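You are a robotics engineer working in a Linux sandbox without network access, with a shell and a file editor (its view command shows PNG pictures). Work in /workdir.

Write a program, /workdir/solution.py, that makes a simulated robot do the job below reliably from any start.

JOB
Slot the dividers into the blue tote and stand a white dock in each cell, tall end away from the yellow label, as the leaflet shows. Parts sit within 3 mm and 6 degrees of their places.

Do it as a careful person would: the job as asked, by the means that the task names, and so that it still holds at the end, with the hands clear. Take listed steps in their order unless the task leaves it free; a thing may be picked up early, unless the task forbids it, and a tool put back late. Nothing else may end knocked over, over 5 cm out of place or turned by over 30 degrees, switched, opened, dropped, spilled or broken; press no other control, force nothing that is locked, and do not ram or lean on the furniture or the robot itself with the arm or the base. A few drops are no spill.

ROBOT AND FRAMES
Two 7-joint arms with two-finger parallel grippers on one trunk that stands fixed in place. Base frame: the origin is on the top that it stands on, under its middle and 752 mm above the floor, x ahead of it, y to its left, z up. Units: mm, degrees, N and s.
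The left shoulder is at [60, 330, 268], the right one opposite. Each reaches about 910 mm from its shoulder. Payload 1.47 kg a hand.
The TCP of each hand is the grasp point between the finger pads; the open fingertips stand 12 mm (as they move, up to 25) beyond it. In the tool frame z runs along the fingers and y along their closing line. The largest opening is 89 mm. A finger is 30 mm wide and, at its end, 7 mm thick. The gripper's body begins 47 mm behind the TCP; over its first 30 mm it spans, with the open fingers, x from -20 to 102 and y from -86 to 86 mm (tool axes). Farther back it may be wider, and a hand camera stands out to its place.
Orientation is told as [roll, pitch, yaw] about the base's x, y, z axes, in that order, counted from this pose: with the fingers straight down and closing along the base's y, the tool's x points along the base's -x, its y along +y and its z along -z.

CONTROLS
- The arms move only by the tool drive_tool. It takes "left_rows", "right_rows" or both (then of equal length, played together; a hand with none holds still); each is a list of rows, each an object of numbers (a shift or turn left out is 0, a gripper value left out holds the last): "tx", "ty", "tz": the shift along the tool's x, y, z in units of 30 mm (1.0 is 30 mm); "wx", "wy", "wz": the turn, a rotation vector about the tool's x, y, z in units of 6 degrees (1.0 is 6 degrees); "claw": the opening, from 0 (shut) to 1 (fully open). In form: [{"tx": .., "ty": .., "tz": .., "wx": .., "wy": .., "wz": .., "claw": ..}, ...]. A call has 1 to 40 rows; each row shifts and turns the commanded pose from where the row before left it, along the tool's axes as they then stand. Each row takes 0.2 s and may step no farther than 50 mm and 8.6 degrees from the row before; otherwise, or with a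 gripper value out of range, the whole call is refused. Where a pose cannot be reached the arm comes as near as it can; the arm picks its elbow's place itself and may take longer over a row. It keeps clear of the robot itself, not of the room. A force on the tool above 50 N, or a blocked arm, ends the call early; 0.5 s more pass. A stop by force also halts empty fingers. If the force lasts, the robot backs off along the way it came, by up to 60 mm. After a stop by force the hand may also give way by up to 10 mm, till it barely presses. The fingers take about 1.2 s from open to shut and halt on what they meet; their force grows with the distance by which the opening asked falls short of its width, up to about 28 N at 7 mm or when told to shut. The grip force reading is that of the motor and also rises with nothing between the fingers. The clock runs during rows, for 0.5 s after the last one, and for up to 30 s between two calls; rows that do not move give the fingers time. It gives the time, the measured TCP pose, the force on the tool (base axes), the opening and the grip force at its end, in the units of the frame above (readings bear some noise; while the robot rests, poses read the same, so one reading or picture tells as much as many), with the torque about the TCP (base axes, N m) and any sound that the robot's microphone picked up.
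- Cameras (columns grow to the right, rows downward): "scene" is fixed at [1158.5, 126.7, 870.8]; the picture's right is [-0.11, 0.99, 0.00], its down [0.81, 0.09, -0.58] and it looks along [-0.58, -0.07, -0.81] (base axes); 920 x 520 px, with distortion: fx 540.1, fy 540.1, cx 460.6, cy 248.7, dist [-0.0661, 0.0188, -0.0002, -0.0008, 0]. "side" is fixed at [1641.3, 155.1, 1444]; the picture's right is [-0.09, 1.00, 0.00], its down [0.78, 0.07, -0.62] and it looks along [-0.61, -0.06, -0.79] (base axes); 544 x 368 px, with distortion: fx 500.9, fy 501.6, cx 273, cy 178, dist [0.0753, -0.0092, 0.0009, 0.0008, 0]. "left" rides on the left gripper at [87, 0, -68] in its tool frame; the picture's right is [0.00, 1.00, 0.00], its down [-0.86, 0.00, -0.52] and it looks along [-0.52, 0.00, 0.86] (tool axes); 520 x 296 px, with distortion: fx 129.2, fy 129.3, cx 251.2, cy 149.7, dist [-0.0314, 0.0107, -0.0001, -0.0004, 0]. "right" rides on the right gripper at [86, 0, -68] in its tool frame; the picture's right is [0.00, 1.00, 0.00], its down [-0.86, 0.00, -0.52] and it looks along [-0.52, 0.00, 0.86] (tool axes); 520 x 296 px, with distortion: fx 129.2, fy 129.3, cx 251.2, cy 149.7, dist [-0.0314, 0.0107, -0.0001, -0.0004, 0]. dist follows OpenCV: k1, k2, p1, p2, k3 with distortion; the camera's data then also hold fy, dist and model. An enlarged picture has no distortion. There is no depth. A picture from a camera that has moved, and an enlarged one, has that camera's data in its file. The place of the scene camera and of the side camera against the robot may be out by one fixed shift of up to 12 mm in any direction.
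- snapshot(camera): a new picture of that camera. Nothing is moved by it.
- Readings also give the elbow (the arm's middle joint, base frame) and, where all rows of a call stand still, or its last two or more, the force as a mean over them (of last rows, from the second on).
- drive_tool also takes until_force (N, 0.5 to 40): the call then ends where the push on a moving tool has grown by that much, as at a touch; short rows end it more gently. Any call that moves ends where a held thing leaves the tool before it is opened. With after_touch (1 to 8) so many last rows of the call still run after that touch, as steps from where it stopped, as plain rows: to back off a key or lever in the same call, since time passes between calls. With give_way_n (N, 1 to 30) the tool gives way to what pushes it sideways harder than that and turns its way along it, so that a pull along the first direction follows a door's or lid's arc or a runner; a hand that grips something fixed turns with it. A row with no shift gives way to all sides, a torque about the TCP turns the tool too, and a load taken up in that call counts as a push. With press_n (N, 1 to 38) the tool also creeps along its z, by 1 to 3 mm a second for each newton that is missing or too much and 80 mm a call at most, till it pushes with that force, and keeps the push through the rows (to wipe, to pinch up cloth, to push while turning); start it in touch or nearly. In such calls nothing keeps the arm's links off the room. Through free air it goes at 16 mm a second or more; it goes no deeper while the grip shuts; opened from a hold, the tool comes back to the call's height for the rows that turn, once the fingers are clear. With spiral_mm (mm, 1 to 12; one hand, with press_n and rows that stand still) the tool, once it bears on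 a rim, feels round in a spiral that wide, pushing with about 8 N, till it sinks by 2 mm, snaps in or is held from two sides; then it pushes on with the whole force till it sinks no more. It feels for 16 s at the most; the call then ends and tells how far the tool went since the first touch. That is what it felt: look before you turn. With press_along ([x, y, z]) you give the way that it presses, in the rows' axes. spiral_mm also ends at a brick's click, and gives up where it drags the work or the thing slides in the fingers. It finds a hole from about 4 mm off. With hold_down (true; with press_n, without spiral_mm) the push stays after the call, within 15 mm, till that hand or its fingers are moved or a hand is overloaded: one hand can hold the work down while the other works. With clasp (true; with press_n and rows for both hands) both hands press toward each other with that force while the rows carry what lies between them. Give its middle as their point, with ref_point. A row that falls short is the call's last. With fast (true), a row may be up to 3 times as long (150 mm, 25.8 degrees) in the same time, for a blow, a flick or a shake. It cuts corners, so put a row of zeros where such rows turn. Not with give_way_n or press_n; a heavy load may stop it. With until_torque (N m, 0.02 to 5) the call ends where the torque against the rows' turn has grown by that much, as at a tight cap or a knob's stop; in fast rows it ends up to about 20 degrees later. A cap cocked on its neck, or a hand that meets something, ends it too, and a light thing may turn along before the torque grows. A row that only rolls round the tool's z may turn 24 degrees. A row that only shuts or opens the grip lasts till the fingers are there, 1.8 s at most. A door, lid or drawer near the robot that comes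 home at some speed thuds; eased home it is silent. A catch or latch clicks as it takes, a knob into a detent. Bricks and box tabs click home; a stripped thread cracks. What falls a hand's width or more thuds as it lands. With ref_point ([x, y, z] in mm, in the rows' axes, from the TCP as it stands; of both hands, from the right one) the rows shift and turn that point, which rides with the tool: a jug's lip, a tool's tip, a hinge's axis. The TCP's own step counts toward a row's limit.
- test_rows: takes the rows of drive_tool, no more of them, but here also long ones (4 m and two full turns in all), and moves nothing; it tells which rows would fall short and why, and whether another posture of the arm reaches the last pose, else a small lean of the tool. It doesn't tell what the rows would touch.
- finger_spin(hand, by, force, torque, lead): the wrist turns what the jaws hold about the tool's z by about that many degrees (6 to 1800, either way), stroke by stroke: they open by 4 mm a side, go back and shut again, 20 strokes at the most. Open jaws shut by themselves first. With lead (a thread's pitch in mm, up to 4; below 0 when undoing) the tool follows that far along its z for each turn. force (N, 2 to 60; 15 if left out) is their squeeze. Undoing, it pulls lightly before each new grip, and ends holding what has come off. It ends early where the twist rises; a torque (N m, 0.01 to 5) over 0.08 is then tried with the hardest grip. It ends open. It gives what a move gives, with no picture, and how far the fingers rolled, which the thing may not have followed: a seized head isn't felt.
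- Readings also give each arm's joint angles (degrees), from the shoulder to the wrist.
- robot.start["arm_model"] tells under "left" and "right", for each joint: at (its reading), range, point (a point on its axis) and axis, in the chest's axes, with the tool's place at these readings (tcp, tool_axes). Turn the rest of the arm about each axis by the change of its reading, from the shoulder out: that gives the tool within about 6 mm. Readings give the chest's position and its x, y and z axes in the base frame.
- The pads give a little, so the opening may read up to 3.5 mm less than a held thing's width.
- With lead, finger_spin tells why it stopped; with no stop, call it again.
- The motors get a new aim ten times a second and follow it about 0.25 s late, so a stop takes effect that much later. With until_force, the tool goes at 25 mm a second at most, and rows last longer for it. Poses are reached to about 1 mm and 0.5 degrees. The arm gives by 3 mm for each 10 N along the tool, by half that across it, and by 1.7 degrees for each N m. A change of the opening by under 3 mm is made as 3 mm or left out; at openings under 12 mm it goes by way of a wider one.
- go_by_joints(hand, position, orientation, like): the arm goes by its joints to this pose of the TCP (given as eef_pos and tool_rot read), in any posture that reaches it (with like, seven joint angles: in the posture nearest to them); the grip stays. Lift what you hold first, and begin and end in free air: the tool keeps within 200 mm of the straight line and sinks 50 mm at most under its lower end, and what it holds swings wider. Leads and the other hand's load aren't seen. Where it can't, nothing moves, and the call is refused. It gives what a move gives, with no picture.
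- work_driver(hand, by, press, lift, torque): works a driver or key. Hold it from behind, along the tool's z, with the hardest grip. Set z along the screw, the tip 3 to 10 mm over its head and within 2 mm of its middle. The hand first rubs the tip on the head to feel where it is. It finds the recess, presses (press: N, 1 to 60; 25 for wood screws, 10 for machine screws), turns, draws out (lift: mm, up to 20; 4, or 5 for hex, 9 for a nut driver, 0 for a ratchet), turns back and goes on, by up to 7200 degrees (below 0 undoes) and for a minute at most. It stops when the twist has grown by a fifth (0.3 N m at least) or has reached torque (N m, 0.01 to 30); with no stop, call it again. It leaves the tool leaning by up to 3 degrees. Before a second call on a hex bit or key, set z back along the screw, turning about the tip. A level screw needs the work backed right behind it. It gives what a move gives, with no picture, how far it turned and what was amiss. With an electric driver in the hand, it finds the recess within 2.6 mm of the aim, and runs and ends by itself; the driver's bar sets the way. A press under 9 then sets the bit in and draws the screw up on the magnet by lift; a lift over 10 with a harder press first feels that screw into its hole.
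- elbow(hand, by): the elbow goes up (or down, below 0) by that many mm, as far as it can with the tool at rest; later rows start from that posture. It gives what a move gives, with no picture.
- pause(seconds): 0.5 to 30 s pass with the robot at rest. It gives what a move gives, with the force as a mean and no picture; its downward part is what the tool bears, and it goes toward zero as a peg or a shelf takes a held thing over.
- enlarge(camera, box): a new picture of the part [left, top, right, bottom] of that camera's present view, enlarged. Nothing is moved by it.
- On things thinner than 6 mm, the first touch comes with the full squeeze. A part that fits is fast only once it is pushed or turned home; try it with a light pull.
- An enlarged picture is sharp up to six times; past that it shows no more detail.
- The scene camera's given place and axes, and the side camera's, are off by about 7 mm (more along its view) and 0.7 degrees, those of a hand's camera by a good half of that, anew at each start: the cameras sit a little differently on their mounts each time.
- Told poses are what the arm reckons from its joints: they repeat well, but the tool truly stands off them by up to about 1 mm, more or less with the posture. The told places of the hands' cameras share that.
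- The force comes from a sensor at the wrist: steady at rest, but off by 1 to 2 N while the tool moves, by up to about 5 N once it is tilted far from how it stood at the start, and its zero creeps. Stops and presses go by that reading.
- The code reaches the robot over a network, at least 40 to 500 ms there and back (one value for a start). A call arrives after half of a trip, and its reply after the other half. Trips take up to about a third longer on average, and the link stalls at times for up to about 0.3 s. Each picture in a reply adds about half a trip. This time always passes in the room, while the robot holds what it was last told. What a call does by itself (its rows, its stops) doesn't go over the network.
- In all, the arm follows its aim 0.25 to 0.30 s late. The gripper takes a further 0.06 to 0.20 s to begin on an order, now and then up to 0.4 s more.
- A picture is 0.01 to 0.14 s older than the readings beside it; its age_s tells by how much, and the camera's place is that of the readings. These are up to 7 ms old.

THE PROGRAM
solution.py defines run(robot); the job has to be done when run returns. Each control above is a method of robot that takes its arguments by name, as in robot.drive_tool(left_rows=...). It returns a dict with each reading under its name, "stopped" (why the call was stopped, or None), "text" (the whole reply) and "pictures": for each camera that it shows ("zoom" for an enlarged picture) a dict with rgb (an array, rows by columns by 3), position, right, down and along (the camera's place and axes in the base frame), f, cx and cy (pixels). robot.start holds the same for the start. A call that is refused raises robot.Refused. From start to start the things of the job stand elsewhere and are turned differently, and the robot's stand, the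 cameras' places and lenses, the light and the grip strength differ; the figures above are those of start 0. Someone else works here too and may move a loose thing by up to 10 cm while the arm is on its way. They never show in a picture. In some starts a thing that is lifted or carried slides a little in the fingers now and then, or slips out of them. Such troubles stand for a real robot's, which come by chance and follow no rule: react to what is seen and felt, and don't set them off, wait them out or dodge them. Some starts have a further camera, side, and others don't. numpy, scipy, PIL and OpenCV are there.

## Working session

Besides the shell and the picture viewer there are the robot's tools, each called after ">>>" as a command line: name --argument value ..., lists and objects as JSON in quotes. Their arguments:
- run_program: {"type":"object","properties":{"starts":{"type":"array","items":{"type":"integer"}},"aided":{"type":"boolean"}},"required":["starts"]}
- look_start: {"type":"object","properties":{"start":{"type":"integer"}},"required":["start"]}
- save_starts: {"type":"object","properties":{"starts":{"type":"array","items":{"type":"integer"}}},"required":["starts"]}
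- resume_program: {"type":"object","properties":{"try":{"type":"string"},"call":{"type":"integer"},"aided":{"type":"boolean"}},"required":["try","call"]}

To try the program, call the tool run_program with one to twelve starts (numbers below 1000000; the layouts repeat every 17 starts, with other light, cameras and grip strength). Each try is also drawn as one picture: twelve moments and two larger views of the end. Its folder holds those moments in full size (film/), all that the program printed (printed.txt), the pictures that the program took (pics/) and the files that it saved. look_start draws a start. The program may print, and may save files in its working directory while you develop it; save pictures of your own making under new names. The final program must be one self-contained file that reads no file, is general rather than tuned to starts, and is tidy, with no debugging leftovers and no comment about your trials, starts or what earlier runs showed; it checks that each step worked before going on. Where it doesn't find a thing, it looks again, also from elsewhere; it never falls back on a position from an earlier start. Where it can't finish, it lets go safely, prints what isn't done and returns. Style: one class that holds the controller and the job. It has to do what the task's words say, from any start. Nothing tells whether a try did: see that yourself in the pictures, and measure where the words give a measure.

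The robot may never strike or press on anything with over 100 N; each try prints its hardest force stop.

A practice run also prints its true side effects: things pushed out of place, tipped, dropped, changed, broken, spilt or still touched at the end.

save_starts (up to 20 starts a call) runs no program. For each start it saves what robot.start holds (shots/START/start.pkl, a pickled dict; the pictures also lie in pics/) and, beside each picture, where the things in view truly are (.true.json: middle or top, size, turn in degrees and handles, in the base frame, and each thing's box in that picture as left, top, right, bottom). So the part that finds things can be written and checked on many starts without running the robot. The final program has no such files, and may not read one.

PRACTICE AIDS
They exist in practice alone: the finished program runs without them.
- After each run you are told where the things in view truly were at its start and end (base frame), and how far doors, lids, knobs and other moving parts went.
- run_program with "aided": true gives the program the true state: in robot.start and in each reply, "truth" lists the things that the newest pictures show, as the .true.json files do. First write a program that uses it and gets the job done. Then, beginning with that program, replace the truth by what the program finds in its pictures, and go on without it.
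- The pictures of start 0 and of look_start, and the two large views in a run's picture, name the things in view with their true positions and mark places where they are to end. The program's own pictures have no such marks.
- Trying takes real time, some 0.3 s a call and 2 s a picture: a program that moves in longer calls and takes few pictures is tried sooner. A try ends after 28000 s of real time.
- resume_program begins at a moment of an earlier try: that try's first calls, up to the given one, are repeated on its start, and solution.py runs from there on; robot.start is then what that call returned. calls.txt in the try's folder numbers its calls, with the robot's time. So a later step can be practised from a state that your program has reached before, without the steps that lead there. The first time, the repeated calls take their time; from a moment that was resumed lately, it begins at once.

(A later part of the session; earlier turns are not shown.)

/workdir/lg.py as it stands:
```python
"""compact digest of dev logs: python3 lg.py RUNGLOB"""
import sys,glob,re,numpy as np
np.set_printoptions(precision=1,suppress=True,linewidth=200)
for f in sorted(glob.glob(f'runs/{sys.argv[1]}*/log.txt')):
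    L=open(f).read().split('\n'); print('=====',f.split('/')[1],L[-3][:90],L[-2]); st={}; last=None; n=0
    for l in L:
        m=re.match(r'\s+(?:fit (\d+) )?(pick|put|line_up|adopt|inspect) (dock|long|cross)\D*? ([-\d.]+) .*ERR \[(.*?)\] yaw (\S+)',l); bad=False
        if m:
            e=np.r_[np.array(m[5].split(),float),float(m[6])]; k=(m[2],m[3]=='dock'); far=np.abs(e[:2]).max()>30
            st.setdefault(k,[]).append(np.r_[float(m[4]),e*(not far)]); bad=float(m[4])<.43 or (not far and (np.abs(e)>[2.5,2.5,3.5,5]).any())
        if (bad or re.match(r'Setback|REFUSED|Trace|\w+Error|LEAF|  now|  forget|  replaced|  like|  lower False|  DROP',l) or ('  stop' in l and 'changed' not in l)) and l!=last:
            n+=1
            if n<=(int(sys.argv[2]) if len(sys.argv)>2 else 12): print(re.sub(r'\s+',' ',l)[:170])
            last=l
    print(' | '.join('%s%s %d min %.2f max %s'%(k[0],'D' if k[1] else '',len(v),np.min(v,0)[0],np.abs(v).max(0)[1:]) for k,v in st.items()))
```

>>> run_program --starts '[1,2,3,4,5,6,7,8,9,10,11,12]' --aided true

```text
start 1: the program ran to its end; ended at 2802 s after 2570 calls; force stops 0; side effects: none; picture: runs/015_start1/film.png
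truly, at the start (base frame, mm): long divider middle [313.0, 102.0, 25.0], turned 44.0 degrees; long divider middle [287.0, 129.0, 25.0], turned 44.0 degrees; long divider middle [260.0, 156.0, 25.0], turned 44.0 degrees; cross divider middle [657.0, 437.0, 25.0], turned 44.0 degrees; cross divider middle [631.0, 464.0, 25.0], turned 44.0 degrees; white charging dock middle [474.0, 41.0, 32.0], turned 49.0 degrees; white charging dock middle [417.0, -15.0, 32.0], turned 44.0 degrees; white charging dock middle [386.0, -89.0, 32.0], turned 91.0 degrees; white charging dock middle [413.0, 104.0, 32.0], turned 48.0 degrees; white charging dock middle [358.0, 51.0, 32.0], turned 46.0 degrees; white charging dock middle [303.0, -3.0, 32.0], turned 42.0 degrees; white charging dock middle [748.0, 231.0, 30.0], turned -149.0 degrees; white charging dock middle [768.0, 327.0, 32.0], turned 47.0 degrees; white charging dock middle [814.0, 416.0, 32.0], turned -58.0 degrees; white charging dock middle [676.0, 298.0, 32.0], turned 129.0 degrees; white charging dock middle [707.0, 390.0, 32.0], turned 42.0 degrees
truly, at the end (base frame, mm): long divider middle [494.0, 187.0, 29.0], turned 134.0 degrees; long divider middle [531.0, 223.0, 29.0], turned 134.0 degrees; long divider middle [567.0, 259.0, 29.0], turned 134.0 degrees; cross divider middle [556.0, 197.0, 29.0], turned 44.0 degrees; cross divider middle [505.0, 250.0, 29.0], turned 44.0 degrees; white charging dock middle [513.0, 206.0, 36.0], turned 45.0 degrees; white charging dock middle [475.0, 169.0, 36.0], turned 45.0 degrees; white charging dock middle [424.0, 222.0, 36.0], turned 45.0 degrees; white charging dock middle [533.0, 330.0, 36.0], turned 43.0 degrees; white charging dock middle [460.0, 258.0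, 36.0], turned 43.0 degrees; white charging dock middle [497.0, 294.0, 36.0], turned 44.0 degrees; white charging dock middle [561.0, 153.0, 36.0], turned 44.0 degrees; white charging dock middle [599.0, 190.0, 36.0], turned 46.0 degrees; white charging dock middle [639.0, 225.0, 36.0], turned 43.0 degrees; white charging dock middle [548.0, 241.0, 36.0], turned 43.0 degrees; white charging dock middle [526.0, 117.0, 36.0], turned 44.0 degrees

start 2: the program ran to its end; ended at 4698 s after 2037 calls; force stops 0; side effects: none; picture: runs/015_start2/film.png
truly, at the start (base frame, mm): long divider middle [363.0, 131.0, 18.0], turned 47.0 degrees; long divider middle [335.0, 157.0, 18.0], turned 47.0 degrees; long divider middle [307.0, 184.0, 18.0], turned 47.0 degrees; cross divider middle [692.0, 481.0, 18.0], turned 47.0 degrees; cross divider middle [664.0, 507.0, 18.0], turned 47.0 degrees; white charging dock middle [549.0, 50.0, 25.0], turned 40.0 degrees; white charging dock middle [472.0, 20.0, 25.0], turned 46.0 degrees; white charging dock middle [422.0, -33.0, 25.0], turned 50.0 degrees; white charging dock middle [462.0, 138.0, 25.0], turned 50.0 degrees; white charging dock middle [401.0, 88.0, 25.0], turned -170.0 degrees; white charging dock middle [357.0, 27.0, 25.0], turned 44.0 degrees; white charging dock middle [755.0, 321.0, 25.0], turned 48.0 degrees; white charging dock middle [808.0, 376.0, 25.0], turned 50.0 degrees; white charging dock middle [861.0, 433.0, 25.0], turned 51.0 degrees; white charging dock middle [692.0, 382.0, 25.0], turned 50.0 degrees; white charging dock middle [743.0, 436.0, 25.0], turned 45.0 degrees
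truly, at the end (base frame, mm): long divider middle [363.0, 131.0, 18.0], turned 47.0 degrees; long divider middle [341.0, 140.0, 14.0], turned 47.0 degrees; long divider middle [279.0, 184.0, 4.0], turned 47.0 degrees; cross divider middle [692.0, 481.0, 18.0], turned 47.0 degrees; cross divider middle [664.0, 507.0, 18.0], turned 47.0 degrees; white charging dock middle [549.0, 50.0, 25.0], turned 40.0 degrees; white charging dock middle [472.0, 20.0, 25.0], turned 46.0 degrees; white charging dock middle [422.0, -33.0, 25.0], turned 50.0 degrees; white charging dock middle [462.0, 138.0, 25.0], turned 50.0 degrees; white charging dock middle [401.0, 88.0, 25.0], turned -170.0 degrees; white charging dock middle [357.0, 27.0, 25.0], turned 44.0 degrees; white charging dock middle [755.0, 321.0, 25.0], turned 48.0 degrees; white charging dock middle [808.0, 376.0, 25.0], turned 50.0 degrees; white charging dock middle [861.0, 433.0, 25.0], turned 51.0 degrees; white charging dock middle [692.0, 382.0, 25.0], turned 50.0 degrees; white charging dock middle [743.0, 436.0, 25.0], turned 45.0 degrees

start 3: the program ran to its end; ended at 787 s after 640 calls; force stops 0; side effects: none; picture: runs/015_start3/film.png
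truly, at the start (base frame, mm): long divider middle [260.0, -131.0, 17.0], turned 0.0 degrees; long divider middle [260.0, -93.0, 17.0], turned 0.0 degrees; long divider middle [260.0, -55.0, 17.0], turned 0.0 degrees; cross divider middle [740.0, -131.0, 17.0], turned 0.0 degrees; cross divider middle [740.0, -93.0, 17.0], turned 0.0 degrees; white charging dock middle [333.0, -287.0, 24.0], turned 4.0 degrees; white charging dock middle [253.0, -287.0, 24.0], turned 0.0 degrees; white charging dock middle [181.0, -287.0, 24.0], turned 3.0 degrees; white charging dock middle [332.0, -199.0, 24.0], turned 4.0 degrees; white charging dock middle [256.0, -199.0, 24.0], turned 1.0 degrees; white charging dock middle [180.0, -199.0, 24.0], turned -3.0 degrees; white charging dock middle [667.0, -287.0, 24.0], turned 1.0 degrees; white charging dock middle [743.0, -287.0, 24.0], turned 3.0 degrees; white charging dock middle [821.0, -287.0, 24.0], turned 4.0 degrees; white charging dock middle [667.0, -199.0, 24.0], turned 3.0 degrees; white charging dock middle [743.0, -199.0, 24.0], turned -2.0 degrees
truly, at the end (base frame, mm): long divider middle [552.0, -194.0, 21.0], turned -90.0 degrees; long divider middle [500.0, -194.0, 21.0], turned -90.0 degrees; long divider middle [448.0, -194.0, 21.0], turned -90.0 degrees; cross divider middle [500.0, -158.0, 21.0], turned 0.0 degrees; cross divider middle [500.0, -231.0, 21.0], turned 0.0 degrees; white charging dock middle [423.0, -193.0, 28.0], turned 1.0 degrees; white charging dock middle [524.0, -120.0, 28.0], turned 2.0 degrees; white charging dock middle [423.0, -119.0, 28.0], turned 1.0 degrees; white charging dock middle [475.0, -194.0, 28.0], turned 0.0 degrees; white charging dock middle [577.0, -121.0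, 28.0], turned 1.0 degrees; white charging dock middle [473.0, -120.0, 28.0], turned 1.0 degrees; white charging dock middle [525.0, -193.0, 28.0], turned -2.0 degrees; white charging dock middle [422.0, -267.0, 28.0], turned 1.0 degrees; white charging dock middle [577.0, -269.0, 28.0], turned 1.0 degrees; white charging dock middle [576.0, -193.0, 28.0], turned 0.0 degrees; white charging dock middle [474.0, -267.0, 28.0], turned 1.0 degrees

start 4: the program ran to its end; ended at 1072 s after 771 calls; force stops 0; side effects: none; picture: runs/015_start4/film.png
truly, at the start (base frame, mm): long divider middle [359.0, 72.0, 23.0], turned 50.0 degrees; long divider middle [330.0, 97.0, 23.0], turned 50.0 degrees; long divider middle [301.0, 121.0, 23.0], turned 50.0 degrees; cross divider middle [669.0, 438.0, 23.0], turned 50.0 degrees; cross divider middle [640.0, 463.0, 23.0], turned 50.0 degrees; white charging dock middle [525.0, 27.0, 31.0], turned 54.0 degrees; white charging dock middle [473.0, -34.0, 31.0], turned 49.0 degrees; white charging dock middle [446.0, -116.0, 31.0], turned -9.0 degrees; white charging dock middle [457.0, 84.0, 31.0], turned 53.0 degrees; white charging dock middle [408.0, 25.0, 31.0], turned 51.0 degrees; white charging dock middle [349.0, -42.0, 31.0], turned 14.0 degrees; white charging dock middle [741.0, 282.0, 31.0], turned 51.0 degrees; white charging dock middle [788.0, 324.0, 31.0], turned 39.0 degrees; white charging dock middle [883.0, 393.0, 30.0], turned -89.0 degrees; white charging dock middle [674.0, 339.0, 31.0], turned 53.0 degrees; white charging dock middle [723.0, 397.0, 31.0], turned 48.0 degrees
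truly, at the end (base frame, mm): long divider middle [528.0, 175.0, 27.0], turned 140.0 degrees; long divider middle [562.0, 214.0, 27.0], turned 140.0 degrees; long divider middle [595.0, 253.0, 27.0], turned 140.0 degrees; cross divider middle [589.0, 190.0, 27.0], turned 50.0 degrees; cross divider middle [534.0, 237.0, 27.0], turned 50.0 degrees; white charging dock middle [545.0, 194.0, 35.0], turned 50.0 degrees; white charging dock middle [512.0, 155.0, 35.0], turned 51.0 degrees; white charging dock middle [488.0, 242.0, 35.0], turned 51.0 degrees; white charging dock middle [556.0, 320.0, 35.0], turned 50.0 degrees; white charging dock middle [522.0, 282.0, 35.0], turned 51.0 degrees; white charging dock middle [456.0, 203.0, 35.0], turned 52.0 degrees; white charging dock middle [612.0, 273.0, 35.0], turned 50.0 degrees; white charging dock middle [633.0, 186.0, 35.0], turned 52.0 degrees; white charging dock middle [669.0, 223.0, 35.0], turned 49.0 degrees; white charging dock middle [578.0, 234.0, 35.0], turned 50.0 degrees; white charging dock middle [568.0, 107.0, 35.0], turned 53.0 degrees

start 5: the program ran to its end; ended at 987 s after 703 calls; force stops 0; side effects: none; picture: runs/015_start5/film.png
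truly, at the start (base frame, mm): long divider middle [358.0, 35.0, 21.0], turned 38.0 degrees; long divider middle [335.0, 65.0, 21.0], turned 38.0 degrees; long divider middle [311.0, 95.0, 21.0], turned 38.0 degrees; cross divider middle [736.0, 331.0, 21.0], turned 38.0 degrees; cross divider middle [712.0, 361.0, 21.0], turned 38.0 degrees; white charging dock middle [512.0, -43.0, 28.0], turned 43.0 degrees; white charging dock middle [449.0, -92.0, 28.0], turned 38.0 degrees; white charging dock middle [382.0, -176.0, 28.0], turned 56.0 degrees; white charging dock middle [457.0, 26.0, 28.0], turned 42.0 degrees; white charging dock middle [397.0, -21.0, 28.0], turned 39.0 degrees; white charging dock middle [337.0, -68.0, 28.0], turned 35.0 degrees; white charging dock middle [775.0, 163.0, 28.0], turned 39.0 degrees; white charging dock middle [859.0, 157.0, 25.0], turned 33.0 degrees; white charging dock middle [702.0, 415.0, 28.0], turned 105.0 degrees; white charging dock middle [721.0, 233.0, 28.0], turned 42.0 degrees; white charging dock middle [780.0, 279.0, 28.0], turned 36.0 degrees
truly, at the end (base frame, mm): long divider middle [545.0, 101.0, 25.0], turned 128.0 degrees; long divider middle [585.0, 133.0, 25.0], turned -52.0 degrees; long divider middle [626.0, 165.0, 25.0], turned 128.0 degrees; cross divider middle [608.0, 104.0, 25.0], turned 38.0 degrees; cross divider middle [563.0, 161.0, 25.0], turned 38.0 degrees; white charging dock middle [565.0, 117.0, 32.0], turned 39.0 degrees; white charging dock middle [559.0, 207.0, 32.0], turned 40.0 degrees; white charging dock middle [479.0, 143.0, 32.0], turned 39.0 degrees; white charging dock middle [524.0, 85.0, 32.0], turned 38.0 degrees; white charging dock middle [599.0, 238.0, 32.0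], turned 39.0 degrees; white charging dock middle [519.0, 175.0, 32.0], turned 39.0 degrees; white charging dock middle [568.0, 29.0, 32.0], turned 38.0 degrees; white charging dock middle [651.0, 92.0, 32.0], turned 39.0 degrees; white charging dock middle [604.0, 148.0, 32.0], turned 37.0 degrees; white charging dock middle [646.0, 180.0, 32.0], turned 39.0 degrees; white charging dock middle [610.0, 59.0, 32.0], turned 40.0 degrees

start 6: the program ran to its end; ended at 927 s after 728 calls; force stops 0; side effects: none; picture: runs/015_start6/film.png
truly, at the start (base frame, mm): long divider middle [340.0, 42.0, 17.0], turned 42.0 degrees; long divider middle [315.0, 71.0, 17.0], turned 42.0 degrees; long divider middle [290.0, 99.0, 17.0], turned 42.0 degrees; cross divider middle [699.0, 361.0, 17.0], turned 42.0 degrees; cross divider middle [674.0, 389.0, 17.0], turned 42.0 degrees; white charging dock middle [498.0, -26.0, 24.0], turned 46.0 degrees; white charging dock middle [461.0, -97.0, 24.0], turned 33.0 degrees; white charging dock middle [384.0, -127.0, 24.0], turned 45.0 degrees; white charging dock middle [440.0, 40.0, 24.0], turned 45.0 degrees; white charging dock middle [382.0, -11.0, 24.0], turned 43.0 degrees; white charging dock middle [325.0, -62.0, 24.0], turned 39.0 degrees; white charging dock middle [786.0, 137.0, 21.0], turned 10.0 degrees; white charging dock middle [805.0, 246.0, 24.0], turned 45.0 degrees; white charging dock middle [864.0, 298.0, 24.0], turned 46.0 degrees; white charging dock middle [691.0, 262.0, 24.0], turned 45.0 degrees; white charging dock middle [747.0, 312.0, 24.0], turned 39.0 degrees
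truly, at the end (base frame, mm): long divider middle [522.0, 119.0, 21.0], turned 132.0 degrees; long divider middle [561.0, 154.0, 21.0], turned 132.0 degrees; long divider middle [600.0, 188.0, 21.0], turned 132.0 degrees; cross divider middle [586.0, 127.0, 21.0], turned 42.0 degrees; cross divider middle [537.0, 181.0, 21.0], turned 42.0 degrees; white charging dock middle [541.0, 136.0, 28.0], turned 42.0 degrees; white charging dock middle [570.0, 260.0, 28.0], turned 43.0 degrees; white charging dock middle [493.0, 193.0, 28.0], turned 43.0 degrees; white charging dock middle [502.0, 103.0, 28.0], turned 44.0 degrees; white charging dock middle [530.0, 227.0, 28.0], turned 42.0 degrees; white charging dock middle [453.0, 158.0, 28.0], turned 43.0 degrees; white charging dock middle [629.0, 116.0, 28.0], turned 44.0 degrees; white charging dock middle [551.0, 49.0, 28.0], turned 45.0 degrees; white charging dock middle [667.0, 150.0, 28.0], turned 42.0 degrees; white charging dock middle [580.0, 172.0, 28.0], turned 43.0 degrees; white charging dock middle [618.0, 204.0, 28.0], turned 42.0 degrees

start 7: the program ran to its end; ended at 794 s after 583 calls; force stops 0; side effects: none; picture: runs/015_start7/film.png
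truly, at the start (base frame, mm): long divider middle [368.0, 115.0, 17.0], turned 50.0 degrees; long divider middle [339.0, 139.0, 17.0], turned 50.0 degrees; long divider middle [310.0, 164.0, 17.0], turned 50.0 degrees; cross divider middle [678.0, 481.0, 17.0], turned 50.0 degrees; cross divider middle [649.0, 506.0, 17.0], turned 50.0 degrees; white charging dock middle [561.0, 64.0, 25.0], turned -122.0 degrees; white charging dock middle [483.0, 9.0, 25.0], turned 49.0 degrees; white charging dock middle [436.0, -46.0, 25.0], turned 53.0 degrees; white charging dock middle [467.0, 126.0, 25.0], turned 54.0 degrees; white charging dock middle [417.0, 68.0, 25.0], turned 51.0 degrees; white charging dock middle [368.0, 10.0, 25.0], turned 47.0 degrees; white charging dock middle [750.0, 325.0, 25.0], turned 51.0 degrees; white charging dock middle [799.0, 383.0, 25.0], turned 53.0 degrees; white charging dock middle [849.0, 443.0, 25.0], turned 54.0 degrees; white charging dock middle [683.0, 383.0, 25.0], turned 53.0 degrees; white charging dock middle [732.0, 440.0, 25.0], turned 48.0 degrees
truly, at the end (base frame, mm): long divider middle [538.0, 218.0, 21.0], turned 140.0 degrees; long divider middle [571.0, 258.0, 21.0], turned 140.0 degrees; long divider middle [604.0, 297.0, 21.0], turned 140.0 degrees; cross divider middle [599.0, 234.0, 21.0], turned 50.0 degrees; cross divider middle [543.0, 281.0, 21.0], turned 50.0 degrees; white charging dock middle [554.0, 238.0, 29.0], turned 51.0 degrees; white charging dock middle [521.0, 199.0, 29.0], turned 50.0 degrees; white charging dock middle [566.0, 363.0, 29.0], turned 51.0 degrees; white charging dock middle [531.0, 324.0, 29.0], turned 51.0 degrees; white charging dock middle [465.0, 246.0, 29.0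], turned 50.0 degrees; white charging dock middle [498.0, 285.0, 29.0], turned 51.0 degrees; white charging dock middle [576.0, 152.0, 29.0], turned 51.0 degrees; white charging dock middle [611.0, 190.0, 29.0], turned 52.0 degrees; white charging dock middle [676.0, 269.0, 29.0], turned 51.0 degrees; white charging dock middle [588.0, 277.0, 29.0], turned 51.0 degrees; white charging dock middle [621.0, 317.0, 29.0], turned 51.0 degrees

start 8: the program ran to its end; ended at 987 s after 636 calls; force stops 0; side effects: none; picture: runs/015_start8/film.png
truly, at the start (base frame, mm): long divider middle [402.0, 35.0, 20.0], turned 48.0 degrees; long divider middle [373.0, 60.0, 20.0], turned 48.0 degrees; long divider middle [345.0, 85.0, 20.0], turned 48.0 degrees; cross divider middle [723.0, 391.0, 20.0], turned 48.0 degrees; cross divider middle [694.0, 417.0, 20.0], turned 48.0 degrees; white charging dock middle [582.0, 3.0, 27.0], turned -136.0 degrees; white charging dock middle [513.0, -75.0, 27.0], turned 48.0 degrees; white charging dock middle [465.0, -128.0, 27.0], turned 51.0 degrees; white charging dock middle [483.0, 57.0, 27.0], turned -26.0 degrees; white charging dock middle [450.0, -14.0, 27.0], turned 49.0 degrees; white charging dock middle [399.0, -70.0, 27.0], turned 45.0 degrees; white charging dock middle [790.0, 233.0, 27.0], turned 49.0 degrees; white charging dock middle [854.0, 265.0, 27.0], turned -122.0 degrees; white charging dock middle [916.0, 330.0, 27.0], turned -2.0 degrees; white charging dock middle [725.0, 292.0, 27.0], turned 51.0 degrees; white charging dock middle [775.0, 348.0, 27.0], turned 46.0 degrees
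truly, at the end (base frame, mm): long divider middle [575.0, 132.0, 24.0], turned 138.0 degrees; long divider middle [609.0, 169.0, 24.0], turned 138.0 degrees; long divider middle [644.0, 208.0, 24.0], turned 138.0 degrees; cross divider middle [637.0, 145.0, 24.0], turned 48.0 degrees; cross divider middle [582.0, 194.0, 24.0], turned 48.0 degrees; white charging dock middle [592.0, 150.0, 31.0], turned 48.0 degrees; white charging dock middle [556.0, 113.0, 31.0], turned 47.0 degrees; white charging dock middle [536.0, 201.0, 31.0], turned 48.0 degrees; white charging dock middle [606.0, 277.0, 31.0], turned 47.0 degrees; white charging dock middle [571.0, 238.0, 31.0], turned 46.0 degrees; white charging dock middle [501.0, 162.0, 31.0], turned 48.0 degrees; white charging dock middle [613.0, 63.0, 31.0], turned 48.0 degrees; white charging dock middle [680.0, 141.0, 31.0], turned 48.0 degrees; white charging dock middle [715.0, 178.0, 31.0], turned 47.0 degrees; white charging dock middle [626.0, 190.0, 31.0], turned 48.0 degrees; white charging dock middle [660.0, 227.0, 31.0], turned 48.0 degrees

start 9: the program ran to its end; ended at 794 s after 617 calls; force stops 0; side effects: none; picture: runs/015_start9/film.png
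truly, at the start (base frame, mm): long divider middle [464.0, -200.0, 24.0], turned 89.0 degrees; long divider middle [426.0, -199.0, 24.0], turned 89.0 degrees; long divider middle [388.0, -198.0, 24.0], turned 89.0 degrees; cross divider middle [473.0, 280.0, 24.0], turned 89.0 degrees; cross divider middle [435.0, 281.0, 24.0], turned 89.0 degrees; white charging dock middle [621.0, -129.0, 31.0], turned 93.0 degrees; white charging dock middle [620.0, -209.0, 31.0], turned 89.0 degrees; white charging dock middle [620.0, -330.0, 30.0], turned -44.0 degrees; white charging dock middle [533.0, -128.0, 31.0], turned 93.0 degrees; white charging dock middle [532.0, -205.0, 31.0], turned 90.0 degrees; white charging dock middle [530.0, -281.0, 31.0], turned 86.0 degrees; white charging dock middle [668.0, 210.0, 31.0], turned 97.0 degrees; white charging dock middle [651.0, 287.0, 31.0], turned -63.0 degrees; white charging dock middle [660.0, 375.0, 31.0], turned -139.0 degrees; white charging dock middle [539.0, 207.0, 31.0], turned 92.0 degrees; white charging dock middle [552.0, 286.0, 31.0], turned 169.0 degrees
truly, at the end (base frame, mm): long divider middle [532.0, -12.0, 28.0], turned 179.0 degrees; long divider middle [533.0, 39.0, 28.0], turned 179.0 degrees; long divider middle [533.0, 90.0, 28.0], turned 179.0 degrees; cross divider middle [569.0, 38.0, 28.0], turned 89.0 degrees; cross divider middle [496.0, 39.0, 28.0], turned 89.0 degrees; white charging dock middle [605.0, 12.0, 35.0], turned 89.0 degrees; white charging dock middle [534.0, 117.0, 35.0], turned 89.0 degrees; white charging dock middle [533.0, 62.0, 35.0], turned 89.0 degrees; white charging dock middle [532.0, 13.0, 35.0], turned 90.0 degrees; white charging dock middle [459.0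, 66.0, 35.0], turned 90.0 degrees; white charging dock middle [456.0, -37.0, 35.0], turned 89.0 degrees; white charging dock middle [605.0, 115.0, 35.0], turned 90.0 degrees; white charging dock middle [604.0, -41.0, 35.0], turned 89.0 degrees; white charging dock middle [606.0, 63.0, 35.0], turned 89.0 degrees; white charging dock middle [530.0, -38.0, 35.0], turned 90.0 degrees; white charging dock middle [461.0, 116.0, 35.0], turned 89.0 degrees

start 10: the program ran to its end; ended at 4156 s after 1600 calls; force stops 0; side effects: none; picture: runs/015_start10/film.png
truly, at the start (base frame, mm): long divider middle [270.0, 98.0, 25.0], turned 41.0 degrees; long divider middle [245.0, 127.0, 25.0], turned 41.0 degrees; long divider middle [220.0, 156.0, 25.0], turned 41.0 degrees; cross divider middle [633.0, 413.0, 25.0], turned 41.0 degrees; cross divider middle [608.0, 442.0, 25.0], turned 41.0 degrees; white charging dock middle [428.0, 28.0, 32.0], turned 45.0 degrees; white charging dock middle [367.0, -24.0, 32.0], turned 41.0 degrees; white charging dock middle [313.0, -71.0, 32.0], turned 44.0 degrees; white charging dock middle [370.0, 95.0, 32.0], turned 45.0 degrees; white charging dock middle [312.0, 45.0, 32.0], turned 42.0 degrees; white charging dock middle [254.0, -5.0, 32.0], turned 38.0 degrees; white charging dock middle [663.0, 238.0, 32.0], turned 28.0 degrees; white charging dock middle [737.0, 298.0, 32.0], turned 44.0 degrees; white charging dock middle [803.0, 336.0, 32.0], turned -124.0 degrees; white charging dock middle [623.0, 315.0, 32.0], turned 44.0 degrees; white charging dock middle [679.0, 364.0, 32.0], turned 39.0 degrees
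truly, at the end (base frame, mm): long divider middle [270.0, 98.0, 25.0], turned 41.0 degrees; long divider middle [245.0, 127.0, 25.0], turned 41.0 degrees; long divider middle [220.0, 156.0, 25.0], turned 41.0 degrees; cross divider middle [633.0, 413.0, 25.0], turned 41.0 degrees; cross divider middle [608.0, 442.0, 25.0], turned 41.0 degrees; white charging dock middle [428.0, 28.0, 32.0], turned 45.0 degrees; white charging dock middle [367.0, -24.0, 32.0], turned 41.0 degrees; white charging dock middle [313.0, -71.0, 32.0], turned 44.0 degrees; white charging dock middle [370.0, 95.0, 32.0], turned 45.0 degrees; white charging dock middle [312.0, 45.0, 32.0], turned 42.0 degrees; white charging dock middle [254.0, -5.0, 32.0], turned 38.0 degrees; white charging dock middle [663.0, 238.0, 32.0], turned 28.0 degrees; white charging dock middle [737.0, 298.0, 32.0], turned 44.0 degrees; white charging dock middle [803.0, 336.0, 32.0], turned -124.0 degrees; white charging dock middle [623.0, 315.0, 32.0], turned 44.0 degrees; white charging dock middle [679.0, 364.0, 32.0], turned 39.0 degrees

start 11: the program ran to its end; ended at 810 s after 597 calls; force stops 0; side effects: none; picture: runs/015_start11/film.png
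truly, at the start (base frame, mm): long divider middle [381.0, 60.0, 21.0], turned 47.0 degrees; long divider middle [353.0, 86.0, 21.0], turned 47.0 degrees; long divider middle [325.0, 112.0, 21.0], turned 47.0 degrees; cross divider middle [708.0, 411.0, 21.0], turned 47.0 degrees; cross divider middle [681.0, 437.0, 21.0], turned 47.0 degrees; white charging dock middle [544.0, 7.0, 28.0], turned 51.0 degrees; white charging dock middle [495.0, -69.0, 28.0], turned 52.0 degrees; white charging dock middle [428.0, -157.0, 26.0], turned -40.0 degrees; white charging dock middle [480.0, 67.0, 28.0], turned 51.0 degrees; white charging dock middle [428.0, 11.0, 28.0], turned 48.0 degrees; white charging dock middle [368.0, -31.0, 28.0], turned -112.0 degrees; white charging dock middle [810.0, 233.0, 28.0], turned 59.0 degrees; white charging dock middle [825.0, 307.0, 28.0], turned 50.0 degrees; white charging dock middle [878.0, 364.0, 28.0], turned 51.0 degrees; white charging dock middle [709.0, 312.0, 28.0], turned 50.0 degrees; white charging dock middle [760.0, 367.0, 28.0], turned 45.0 degrees
truly, at the end (base frame, mm): long divider middle [556.0, 153.0, 25.0], turned 137.0 degrees; long divider middle [591.0, 191.0, 25.0], turned 137.0 degrees; long divider middle [626.0, 228.0, 25.0], turned 137.0 degrees; cross divider middle [618.0, 166.0, 25.0], turned 47.0 degrees; cross divider middle [564.0, 216.0, 25.0], turned 47.0 degrees; white charging dock middle [574.0, 173.0, 32.0], turned 48.0 degrees; white charging dock middle [539.0, 136.0, 32.0], turned 47.0 degrees; white charging dock middle [484.0, 185.0, 32.0], turned 47.0 degrees; white charging dock middle [590.0, 298.0, 32.0], turned 47.0 degrees; white charging dock middle [555.0, 261.0, 32.0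], turned 48.0 degrees; white charging dock middle [519.0, 224.0, 32.0], turned 47.0 degrees; white charging dock middle [593.0, 85.0, 32.0], turned 48.0 degrees; white charging dock middle [626.0, 123.0, 32.0], turned 47.0 degrees; white charging dock middle [699.0, 198.0, 32.0], turned 47.0 degrees; white charging dock middle [608.0, 211.0, 32.0], turned 47.0 degrees; white charging dock middle [645.0, 249.0, 32.0], turned 48.0 degrees

start 12: the program ran to its end; ended at 786 s after 612 calls; force stops 0; side effects: none; picture: runs/015_start12/film.png
truly, at the start (base frame, mm): long divider middle [341.0, 96.0, 24.0], turned 45.0 degrees; long divider middle [315.0, 123.0, 24.0], turned 45.0 degrees; long divider middle [288.0, 150.0, 24.0], turned 45.0 degrees; cross divider middle [684.0, 433.0, 24.0], turned 45.0 degrees; cross divider middle [657.0, 460.0, 24.0], turned 45.0 degrees; white charging dock middle [452.0, 90.0, 31.0], turned -3.0 degrees; white charging dock middle [446.0, -20.0, 31.0], turned 44.0 degrees; white charging dock middle [390.0, -104.0, 31.0], turned -154.0 degrees; white charging dock middle [227.0, 159.0, 22.0], turned 135.0 degrees; white charging dock middle [386.0, 45.0, 31.0], turned 46.0 degrees; white charging dock middle [343.0, -27.0, 31.0], turned -46.0 degrees; white charging dock middle [743.0, 240.0, 31.0], turned 44.0 degrees; white charging dock middle [795.0, 324.0, 31.0], turned 48.0 degrees; white charging dock middle [851.0, 378.0, 31.0], turned 49.0 degrees; white charging dock middle [680.0, 334.0, 31.0], turned 48.0 degrees; white charging dock middle [734.0, 386.0, 31.0], turned 42.0 degrees
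truly, at the end (base frame, mm): long divider middle [521.0, 183.0, 28.0], turned 134.0 degrees; long divider middle [558.0, 220.0, 28.0], turned 134.0 degrees; long divider middle [595.0, 256.0, 28.0], turned 134.0 degrees; cross divider middle [583.0, 193.0, 28.0], turned 45.0 degrees; cross divider middle [533.0, 246.0, 28.0], turned 45.0 degrees; white charging dock middle [501.0, 166.0, 35.0], turned 45.0 degrees; white charging dock middle [539.0, 202.0, 35.0], turned 46.0 degrees; white charging dock middle [486.0, 254.0, 35.0], turned 46.0 degrees; white charging dock middle [450.0, 219.0, 35.0], turned 45.0 degrees; white charging dock middle [562.0, 326.0, 35.0], turned 45.0 degrees; white charging dock middle [523.0, 291.0, 35.0], turned 46.0 degrees; white charging dock middle [554.0, 114.0, 35.0], turned 46.0 degrees; white charging dock middle [590.0, 150.0, 35.0], turned 44.0 degrees; white charging dock middle [663.0, 222.0, 35.0], turned 44.0 degrees; white charging dock middle [576.0, 239.0, 35.0], turned 45.0 degrees; white charging dock middle [611.0, 274.0, 35.0], turned 45.0 degrees
```

```bash
cd /workdir && python3 lg.py 015 7
```

```text
===== 015_start1 The tote is packed. END calls 2570 t 2801.0 real 2915
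 adopt dock 0.64 [-245.7 -92.1 23. 0. 0. -0.8] ERR [ 2.8 0.2 -1.1] yaw -0.2 tilt 0/0
 adopt dock 0.58 [-318.6 -3.8 23. 0. 0. -3.2] ERR [ 2.6 -0. -1.1] yaw -0.6 tilt 0/0
 like off 32 [ 22.2 0.2 1. 118.5 -9.5 55.1 -16.6] [ 8.5 0.1 -8.6 0. 0.3 -0.1 -0.4]
 adopt cross divider 0.61 [240.7 101.2 17. 0. 0. -0. ] ERR [ 0.6 2.6 -0.1] yaw 0.6 tilt 0/180
 adopt dock 0.52 [157.5 -48.5 23. 0. 0. 87.3] ERR [ 1.8 2.6 -1.1] yaw 2.9 tilt 0/0
 adopt dock 0.49 [243.4 -4.6 23. -0. 0. -2.3] ERR [ 1. 2.8 -1.1] yaw 0.3 tilt 0/0
 adopt dock 0.48 [ 337.4 -59.3 24.1 5.4 2.1 -101.9] ERR [0.5 4.7 0. ] yaw 0.7 tilt 5/0
adopt 7 min 0.61 max [2.  2.6 2.7 0.6] | adoptD 12 min 0.48 max [2.8 4.7 1.5 2.9] | pick 10 min 0.60 max [1.8 2.  2.7 0.5] | line_up 60 min 0.38 max [3.3 4.7 9.4 0.7] | put 10 min 0.55 max [2.5 3.3 2.4 0.8] | pickD 38 min 0.49 max [  8.3   9.4   1.5 179.4] | line_upD 225 min 0.30 max [3.9 3.7 3.5 1.6] | putD 34 min 0.42 max [3.  3.  1.1 1.1]
===== 015_start10 Not in place: long divider, long divider, long divider, cross divider, cross divider, dock END calls 1600 t 4155.7 real 4423
 like off 7 [ 18.2 -1.7 0. 136.3 -0. 45.4 -30.7] [-11.9 0.1 11.8 -0.1 0.8 0. -0.6]
 like off 11 [ 19.5 1.3 0. 132.8 -0. 45.9 150.6] [-12.6 -0. 12.6 0.2 -0.4 -0.3 0.3]
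 adopt cross divider 0.42 [-211.6 118.7 47.8 179.7 0.5 -1. ] ERR [-465.3 5.4 2.8] yaw 0.8 tilt 179/180
 adopt cross divider 0.40 [-246.2 115.6 2.4 2.1 -0.9 0. ] ERR [-499.9 2.3 -42.6] yaw 0.5 tilt 2/180
 adopt long divider 0.39 [282. 110.2 19.1 -0.1 -60.7 169.3] ERR [508.9 -7.7 -25.9] yaw 0.4 tilt 39/0
 adopt dock 0.38 [259.1 10.7 33.9 -65.2 -91.8 43.5] ERR [ 3.9 2.9 -18.1] yaw 96.8 tilt 108/0
 adopt dock 0.37 [291.2 -0.4 17.4 0.5 -1.2 -1.4] ERR [ 36. -8.1 -34.7] yaw 1.2 tilt 1/0
adopt 22 min 0.37 max [0. 0. 0. 0.] | adoptD 19 min 0.35 max [ 4.7  9.7 19.9 96.8]
===== 015_start11 The tote is packed. END calls 597 t 810.2 real 801
 fit 102 put cross divider 0.70 alt 0.70 moved [ 2. 0.2 -0. 0. -0. 0.1] ERR [3.1 0.7 1.1] yaw -0.2 tilt 0/180
 stop 303 drive_tool stopped in row 12 (left hand): the held thing left the tool; [-0.2 -0.2 0.2]
 forget dock [-256. -109.5 23. -0. 0. 5.7]
Setback: a dock slipped out.
 like off 309 [ 31.4 5.1 0. 111.5 -0. 63.5 -15.3] [-8.5 0. 8.8 -0.1 -0.8 0.1 0.8]
 stop 481 go_by_joints stopped (left hand): the held thing left the tool; the comma
 like off 481 [ 27. 15.6 -8.5 121.7 44.1 20.3 -62.7] [-25.8 27. 6.5 -42.4 -10.6 19. -0.3]
adopt 5 min 0.61 max [1.9 1.2 1.1 0.3] | adoptD 14 min 0.53 max [2.1 1.8 3.  3.3] | pick 5 min 0.57 max [1.6 0.8 1.1 0.4] | line_up 12 min 0.60 max [0.9 1.1 1.2 0.7] | put 5 min 0.70 max [3.1 0.8 1.1 0.4] | pickD 15 min 0.53 max [0.9 1.1 3.2 1.8] | line_upD 29 min 0.51 max [1.3 1.6 1.4 1.3] | putD 13 min 0.55 max [1.8 1.1 0.2 2.1]
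===== 015_start12 The tote is packed. END calls 612 t 785.9 real 789
 lower False [-0.4 0.6 44.2] opening 2.4 [-0.6 -0.2 -0.4]
 lower False [ 0.4 0.2 44.1] opening 2.4 [-0.4 -0.6 -0.5]
 stop 192 drive_tool stopped in row 7 (left hand): the held thing left the tool; [-0.4 -0.5 -0.3]
 forget cross divider [240.7 63.7 17. -0. 0. -0.1]
Setback: a cross divider slipped out.
 stop 306 drive_tool stopped in row 14 (left hand): the held thing left the tool; [-0.8 -0.1 -0.7]
 forget dock [-325.7 -25.2 23. -0. 0. -90. ]
adopt 6 min 0.51 max [1.3 1.1 1.2 0.7] | adoptD 14 min 0.62 max [1.6 1.5 1.5 1.3] | pick 6 min 0.56 max [1.4 0.6 1.2 0.6] | line_up 16 min 0.57 max [1.2 1.3 1.5 0.6] | put 5 min 0.72 max [2.4 1.1 1.2 0.6] | pickD 14 min 0.52 max [2.3 1.2 1.5 2.1] | line_upD 27 min 0.50 max [1.8 1.1 1.5 1.5] | putD 12 min 0.74 max [2.  0.7 0.3 1.3]
===== 015_start2 Not in place: long divider, long divider, long divider, cross divider, cross divider, dock END calls 2037 t 4698.1 real 4392
 like off 4 [ 28.3 -2.7 18.1 81.3 -8. 103.7 -25.5] [-11.9 -0.5 11.1 0.3 0.8 -0.4 -0.7]
 adopt long divider 0.45 [-239. 24.8 23.6 -7.9 -0.1 -0.1] ERR [0.7 1.7 6.4] yaw -0.3 tilt 8/0
 like off 206 [ 13.1 0.7 1.6 118.7 -8.6 53.5 21.7] [ 9.1 -0.1 -9.2 0.2 0. -0.2 0. ]
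 adopt cross divider 0.40 [239.9 24.8 23.4 6.4 0.7 -0. ] ERR [-0.7 1.4 6.1] yaw -0.3 tilt 6/180
 adopt dock 0.36 [-317.8 -47.4 24.2 -7.2 0.3 -2.6] ERR [ 1.8 -3.5 -0.1] yaw 0.2 tilt 7/0
 adopt dock 0.36 [-244.8 -32.6 23. 0. 0. 144.3] ERR [ 0.2 1.4 -1.3] yaw 1.1 tilt 0/0
 like off 221 [ 3. 0.5 -1.1 125.2 11.4 51.4 88.4] [-8.8 0.1 8.7 -0.1 0. -0.2 -0.2]
adopt 21 min 0.38 max [ 5.9 16.3 13.4  2. ] | adoptD 10 min 0.36 max [1.8 3.5 1.3 1.3] | pick 11 min 0.29 max [ 2.8  2.3 12.9  0.4] | line_up 57 min 0.00 max [10.9 13.8  3.9  0.5] | put 5 min 0.23 max [10.7 19.2 13.7  0.7]
===== 015_start3 The tote is packed. END calls 640 t 786.6 real 808
 like off 110 [ 17.4 -1.4 0. 139.2 -0. 42.2 107.4] [ 8.4 0. -8.4 0. 0. 0.1 -0. ]
 fit 99 line_up cross divider 0.57 moved [ 0.6 -1.4 -0.3 0.2 0.1 -0.2] ERR [ 2.6 -1.5 0.1] yaw -0.3 tilt 0/180
 fit 101 put cross divider 0.72 alt 0.72 moved [ 1.2 -0.3 -0. 0. -0. -0.3] ERR [ 3.5 -1. -0.3] yaw -0.3 tilt 0/180
 fit 103 line_up cross divider 0.53 moved [ 2.2 -1.5 -0.3 0.2 -0.2 -0.2] ERR [ 3.2 -0.8 -0.2] yaw -0.2 tilt 0/180
 fit 104 line_up cross divider 0.52 moved [-0.2 -0. -0.3 -0. 0.2 -0. ] ERR [ 2.8 -0.9 -0.2] yaw -0.3 tilt 0/180
 fit 105 line_up cross divider 0.51 moved [ 0.2 -0.2 0. 0. -0.2 0. ] ERR [ 3. -1.4 0.2] yaw 0.3 tilt 0/180
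 stop 190 drive_tool stopped in row 16 (right hand): the force on the tool change [ 0.1 -0.8 1.1]
adopt 5 min 0.65 max [1.9 0.8 0.3 0.1] | adoptD 15 min 0.53 max [1.5 0.8 1.3 1.4] | pick 5 min 0.56 max [2.4 0.6 0.3 0.5] | line_up 13 min 0.51 max [3.2 1.8 1.  0.5] | put 5 min 0.70 max [4.  1.8 0.3 0.3] | pickD 16 min 0.60 max [1.8 1.9 1.3 1.7] | line_upD 30 min 0.33 max [2.6 1.2 2.5 1.6] | putD 13 min 0.53 max [3.3 1.5 1.3 1.1]
===== 015_start4 The tote is packed. END calls 771 t 1070.8 real 1041
 like off 26 [ 43.2 -3.9 0. 121.4 -0. 62.5 92.8] [-9.2 -0.2 9. 0.2 0.9 -0.3 -0.6]
 fit 105 put cross divider 0.63 alt 0.63 moved [-2.7 0.8 -0. -0. 0. -0.1] ERR [3.6 0.2 1.7] yaw -0.5 tilt 0/180
 fit 106 pick cross divider 0.73 alt 0.73 moved [ 0.9 0.1 0. 0. -0. 0. ] ERR [2.7 0.1 1.7] yaw -0.5 tilt 0/180
 stop 193 drive_tool stopped in row 6 (left hand): the held thing left the tool; [0.2 0.3 1. ]
 forget cross divider [ 1.8 35.9 21. 0. 0. 179.9]
Setback: a cross divider slipped out.
 adopt cross divider 0.58 [ 2.9 36.5 21. 0. -0. 0.1] ERR [3.9 0.7 1.7] yaw -0.3 tilt 0/180
adopt 6 min 0.58 max [3.9 1.1 1.7 0.5] | adoptD 16 min 0.53 max [1.9 0.8 1.9 1.6] | pick 9 min 0.56 max [2.7 1.4 1.7 0.5] | line_up 19 min 0.62 max [2.2 0.7 1.3 0.6] | put 8 min 0.63 max [3.7 0.6 1.7 0.5] | pickD 16 min 0.54 max [2.  1.8 2.  1.6] | line_upD 34 min 0.46 max [1.9 1.1 2.8 1.8] | putD 13 min 0.65 max [2.3 1.2 0.3 1.9]
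===== 015_start5 The tote is packed. END calls 703 t 985.7 real 978
 adopt dock 0.59 [265.3 152.4 23.7 1.4 -1.9 67.8] ERR [-0.9 2.6 -0.8] yaw 0.8 tilt 2/0
 adopt dock 0.54 [ 229.6 -151.3 21.7 9.5 -1.1 -12.5] ERR [-1.2 -1.1 0.2] yaw -7.5 tilt 10/14
 like off 109 [ 43. 0.5 0. 137. -0. 42.5 81.1] [-8.7 -0. 8.8 -0.1 -0.4 0.3 0.4]
 lower False [ 0.1 0.4 43.7] opening 2.3 [ 0.6 -0.2 -0.5]
 stop 487 drive_tool stopped in row 17 (right hand): the force on the tool change [-0.1 -0.8 0. ]
LEAFLET 527 [-46.9 211. -9. -0. -0. -7.1] -> [ 82.1 194.9 -9. -0. -0. -7.1]
 now 543 [ 83.1 198.9 -9. -0. 0. -6.7]
adoptD 12 min 0.46 max [1.7 2.6 1.5 7.5] | adopt 5 min 0.60 max [1.2 1.4 0.5 0.1] | pick 5 min 0.53 max [1.5 0.8 0.5 0.1] | line_up 14 min 0.64 max [1.5 1.8 1.3 0.4] | put 5 min 0.68 max [1.9 1.2 0.6 0.3] | pickD 15 min 0.57 max [1.4 1.9 1.5 4.8] | line_upD 37 min 0.46 max [1.1 1.6 1.1 2.8] | putD 15 min 0.55 max [1.  0.8 1.5 2.4]
===== 015_start6 The tote is packed. END calls 728 t 926.2 real 937
 stop 109 drive_tool stopped in row 9 (left hand): the held thing left the tool; [-0.4 1.1 -0.1]
 forget long divider [-239.7 63.5 17. -0. -0. 0. ]
Setback: a long divider slipped out.
 fit 128 put cross divider 0.71 alt 0.71 moved [ 1.9 0. -0. 0. -0. 0.2] ERR [2.6 0.3 1. ] yaw -0.2 tilt 0/180
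 like off 240 [ 23.2 -1.1 0. 134.8 -0. 46.3 -25.1] [ 9.5 0.1 -9.4 -0.2 -0.2 0.2 0.1]
 fit 136 pick dock 0.15 alt 0.03 moved [-4.5 -4.1 -0. 0. -0. 0.7] ERR [ 6.6 -59.4 0.1] yaw -2.5 tilt 0/0
 forget dock [-318.4 -92.8 23. -0. 0. 2.1]
adopt 6 min 0.65 max [0.5 1.1 1.1 0.4] | adoptD 14 min 0.48 max [1.8 1.4 1.4 2.1] | pick 7 min 0.55 max [1.6 0.5 1.1 0.3] | line_up 14 min 0.60 max [1.1 1.1 2.7 0.5] | put 6 min 0.67 max [2.6 0.6 1.1 0.4] | pickD 16 min 0.15 max [1.  1.9 1.  1. ] | line_upD 37 min 0.43 max [1.5 1.6 2.1 1.4] | putD 14 min 0.57 max [1.  0.9 0.1 2. ]
===== 015_start7 The tote is packed. END calls 583 t 793.3 real 814
 fit 98 put cross divider 0.70 alt 0.70 moved [ 2.1 0. -0. -0. -0. 0. ] ERR [2.7 0.1 2. ] yaw -0.1 tilt 0/180
 fit 102 put cross divider 0.71 alt 0.71 moved [ 1.5 0. -0. -0. -0. -0.1] ERR [2.7 0.5 2. ] yaw -0.3 tilt 0/180
 like off 213 [ 46.2 2. -0. 132.5 0. 45.5 4.7] [-13.1 -0.2 12.9 0.3 -0.6 -0.3 0.2]
 like off 240 [ 26.2 3.9 0. 130.2 -0. 45.9 -11.3] [-9.8 0.2 10.1 -0.2 -1.3 0.2 1.2]
 stop 392 drive_tool stopped in row 10 (left hand): the held thing left the tool; [-1.3 0.1 0.6]
 forget dock [243.1 -5.2 23. -0. 0. -2.7]
Setback: a dock slipped out.
adopt 5 min 0.64 max [1.7 1.3 2.  0.2] | adoptD 13 min 0.53 max [1.5 1.  1.4 1.5] | pick 5 min 0.56 max [1.9 0.6 2.  0.2] | line_up 11 min 0.59 max [1.2 1.4 1.7 0.5] | put 5 min 0.70 max [2.7 0.7 2.  0.5] | pickD 13 min 0.58 max [1.4 1.9 1.4 1. ] | line_upD 28 min 0.47 max [1.8 1.1 2.  1.4] | putD 12 min 0.77 max [2.3 0.9 0.  1.7]
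===== 015_start8 The tote is packed. END calls 636 t 986.6 real 944
 like off 27 [ 40.4 3.1 0. 114.1 -0. 62.9 -7.5] [-10.2 0. 10.5 -0.1 -0.6 0. 0.6]
 stop 77 drive_tool stopped in row 10 (left hand): the held thing left the tool; [ 0. 0.9 -0.4]
 forget long divider [-241.7 101.7 17. -0. 0. -0. ]
Setback: a long divider slipped out.
 fit 123 pick cross divider 0.56 alt 0.56 moved [ 2.4 0.1 0. 0. -0. -0. ] ERR [2.9 0.7 0.8] yaw 0.0 tilt 0/180
adopt 6 min 0.68 max [0.7 1.  0.8 0.3] | adoptD 12 min 0.49 max [1.4 1.4 2.  0.8] | pick 7 min 0.56 max [2.9 1.3 0.8 0.1] | line_up 12 min 0.57 max [1.3 0.8 0.8 0.5] | put 6 min 0.73 max [1.5 1.5 0.8 0.4] | pickD 14 min 0.60 max [1.6 1.2 1.9 1.6] | line_upD 34 min 0.44 max [1.9 1.1 1.2 0.8] | putD 14 min 0.43 max [2.2 0.6 0.2 1.4]
===== 015_start9 The tote is packed. END calls 617 t 794.3 real 791
 adopt dock 0.50 [-368.2 -95. 21.5 6.1 -5.4 -140.7] ERR [-1.3 0.7 -0.4] yaw -8.1 tilt 6/13
 like off 165 [ 3.4 -1.1 0. 137.9 -0. 43.2 92.1] [ 10.7 0. -10.5 -0. -0.3 -0.2 0.5]
 like off 293 [ 28.2 2.4 0. 129.3 -0. 48.3 26.8] [-13.3 0.1 13.3 -0. -0.4 -0. 0.3]
 fit 144 line_up dock 0.39 moved [1.4 1.5 0.4 4.4 0.4 0.1] ERR [ 1.9 -1.4 0.5] yaw -2.4 tilt 4/8
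 lower False [ 0.4 -0. 38.7] opening 36.3 [ 0.6 -0.2 -0.7]
 fit 146 line_up dock 0.43 moved [-0.3 -0.1 -0.1 0. 0.3 -0.1] ERR [ 2.9 -0.6 -0.2] yaw -1.4 tilt 0/6
 lower False [-0.4 -0.1 38.6] opening 36.3 [ 0.6 -0.2 -0.9]
adopt 5 min 0.55 max [0.5 0.7 1.1 0.3] | adoptD 12 min 0.50 max [1.3 2.2 1.5 8.1] | pick 5 min 0.56 max [0.7 0.5 1.1 0.5] | line_up 11 min 0.55 max [0.9 1.8 0.8 0.7] | put 5 min 0.65 max [0.7 1.9 1.1 0.5] | pickD 13 min 0.46 max [1.7 2.1 1.4 4.6] | line_upD 33 min 0.32 max [4.4 2.9 4.1 2.7] | putD 13 min 0.51 max [1.5 1.8 0.5 2.9]
```

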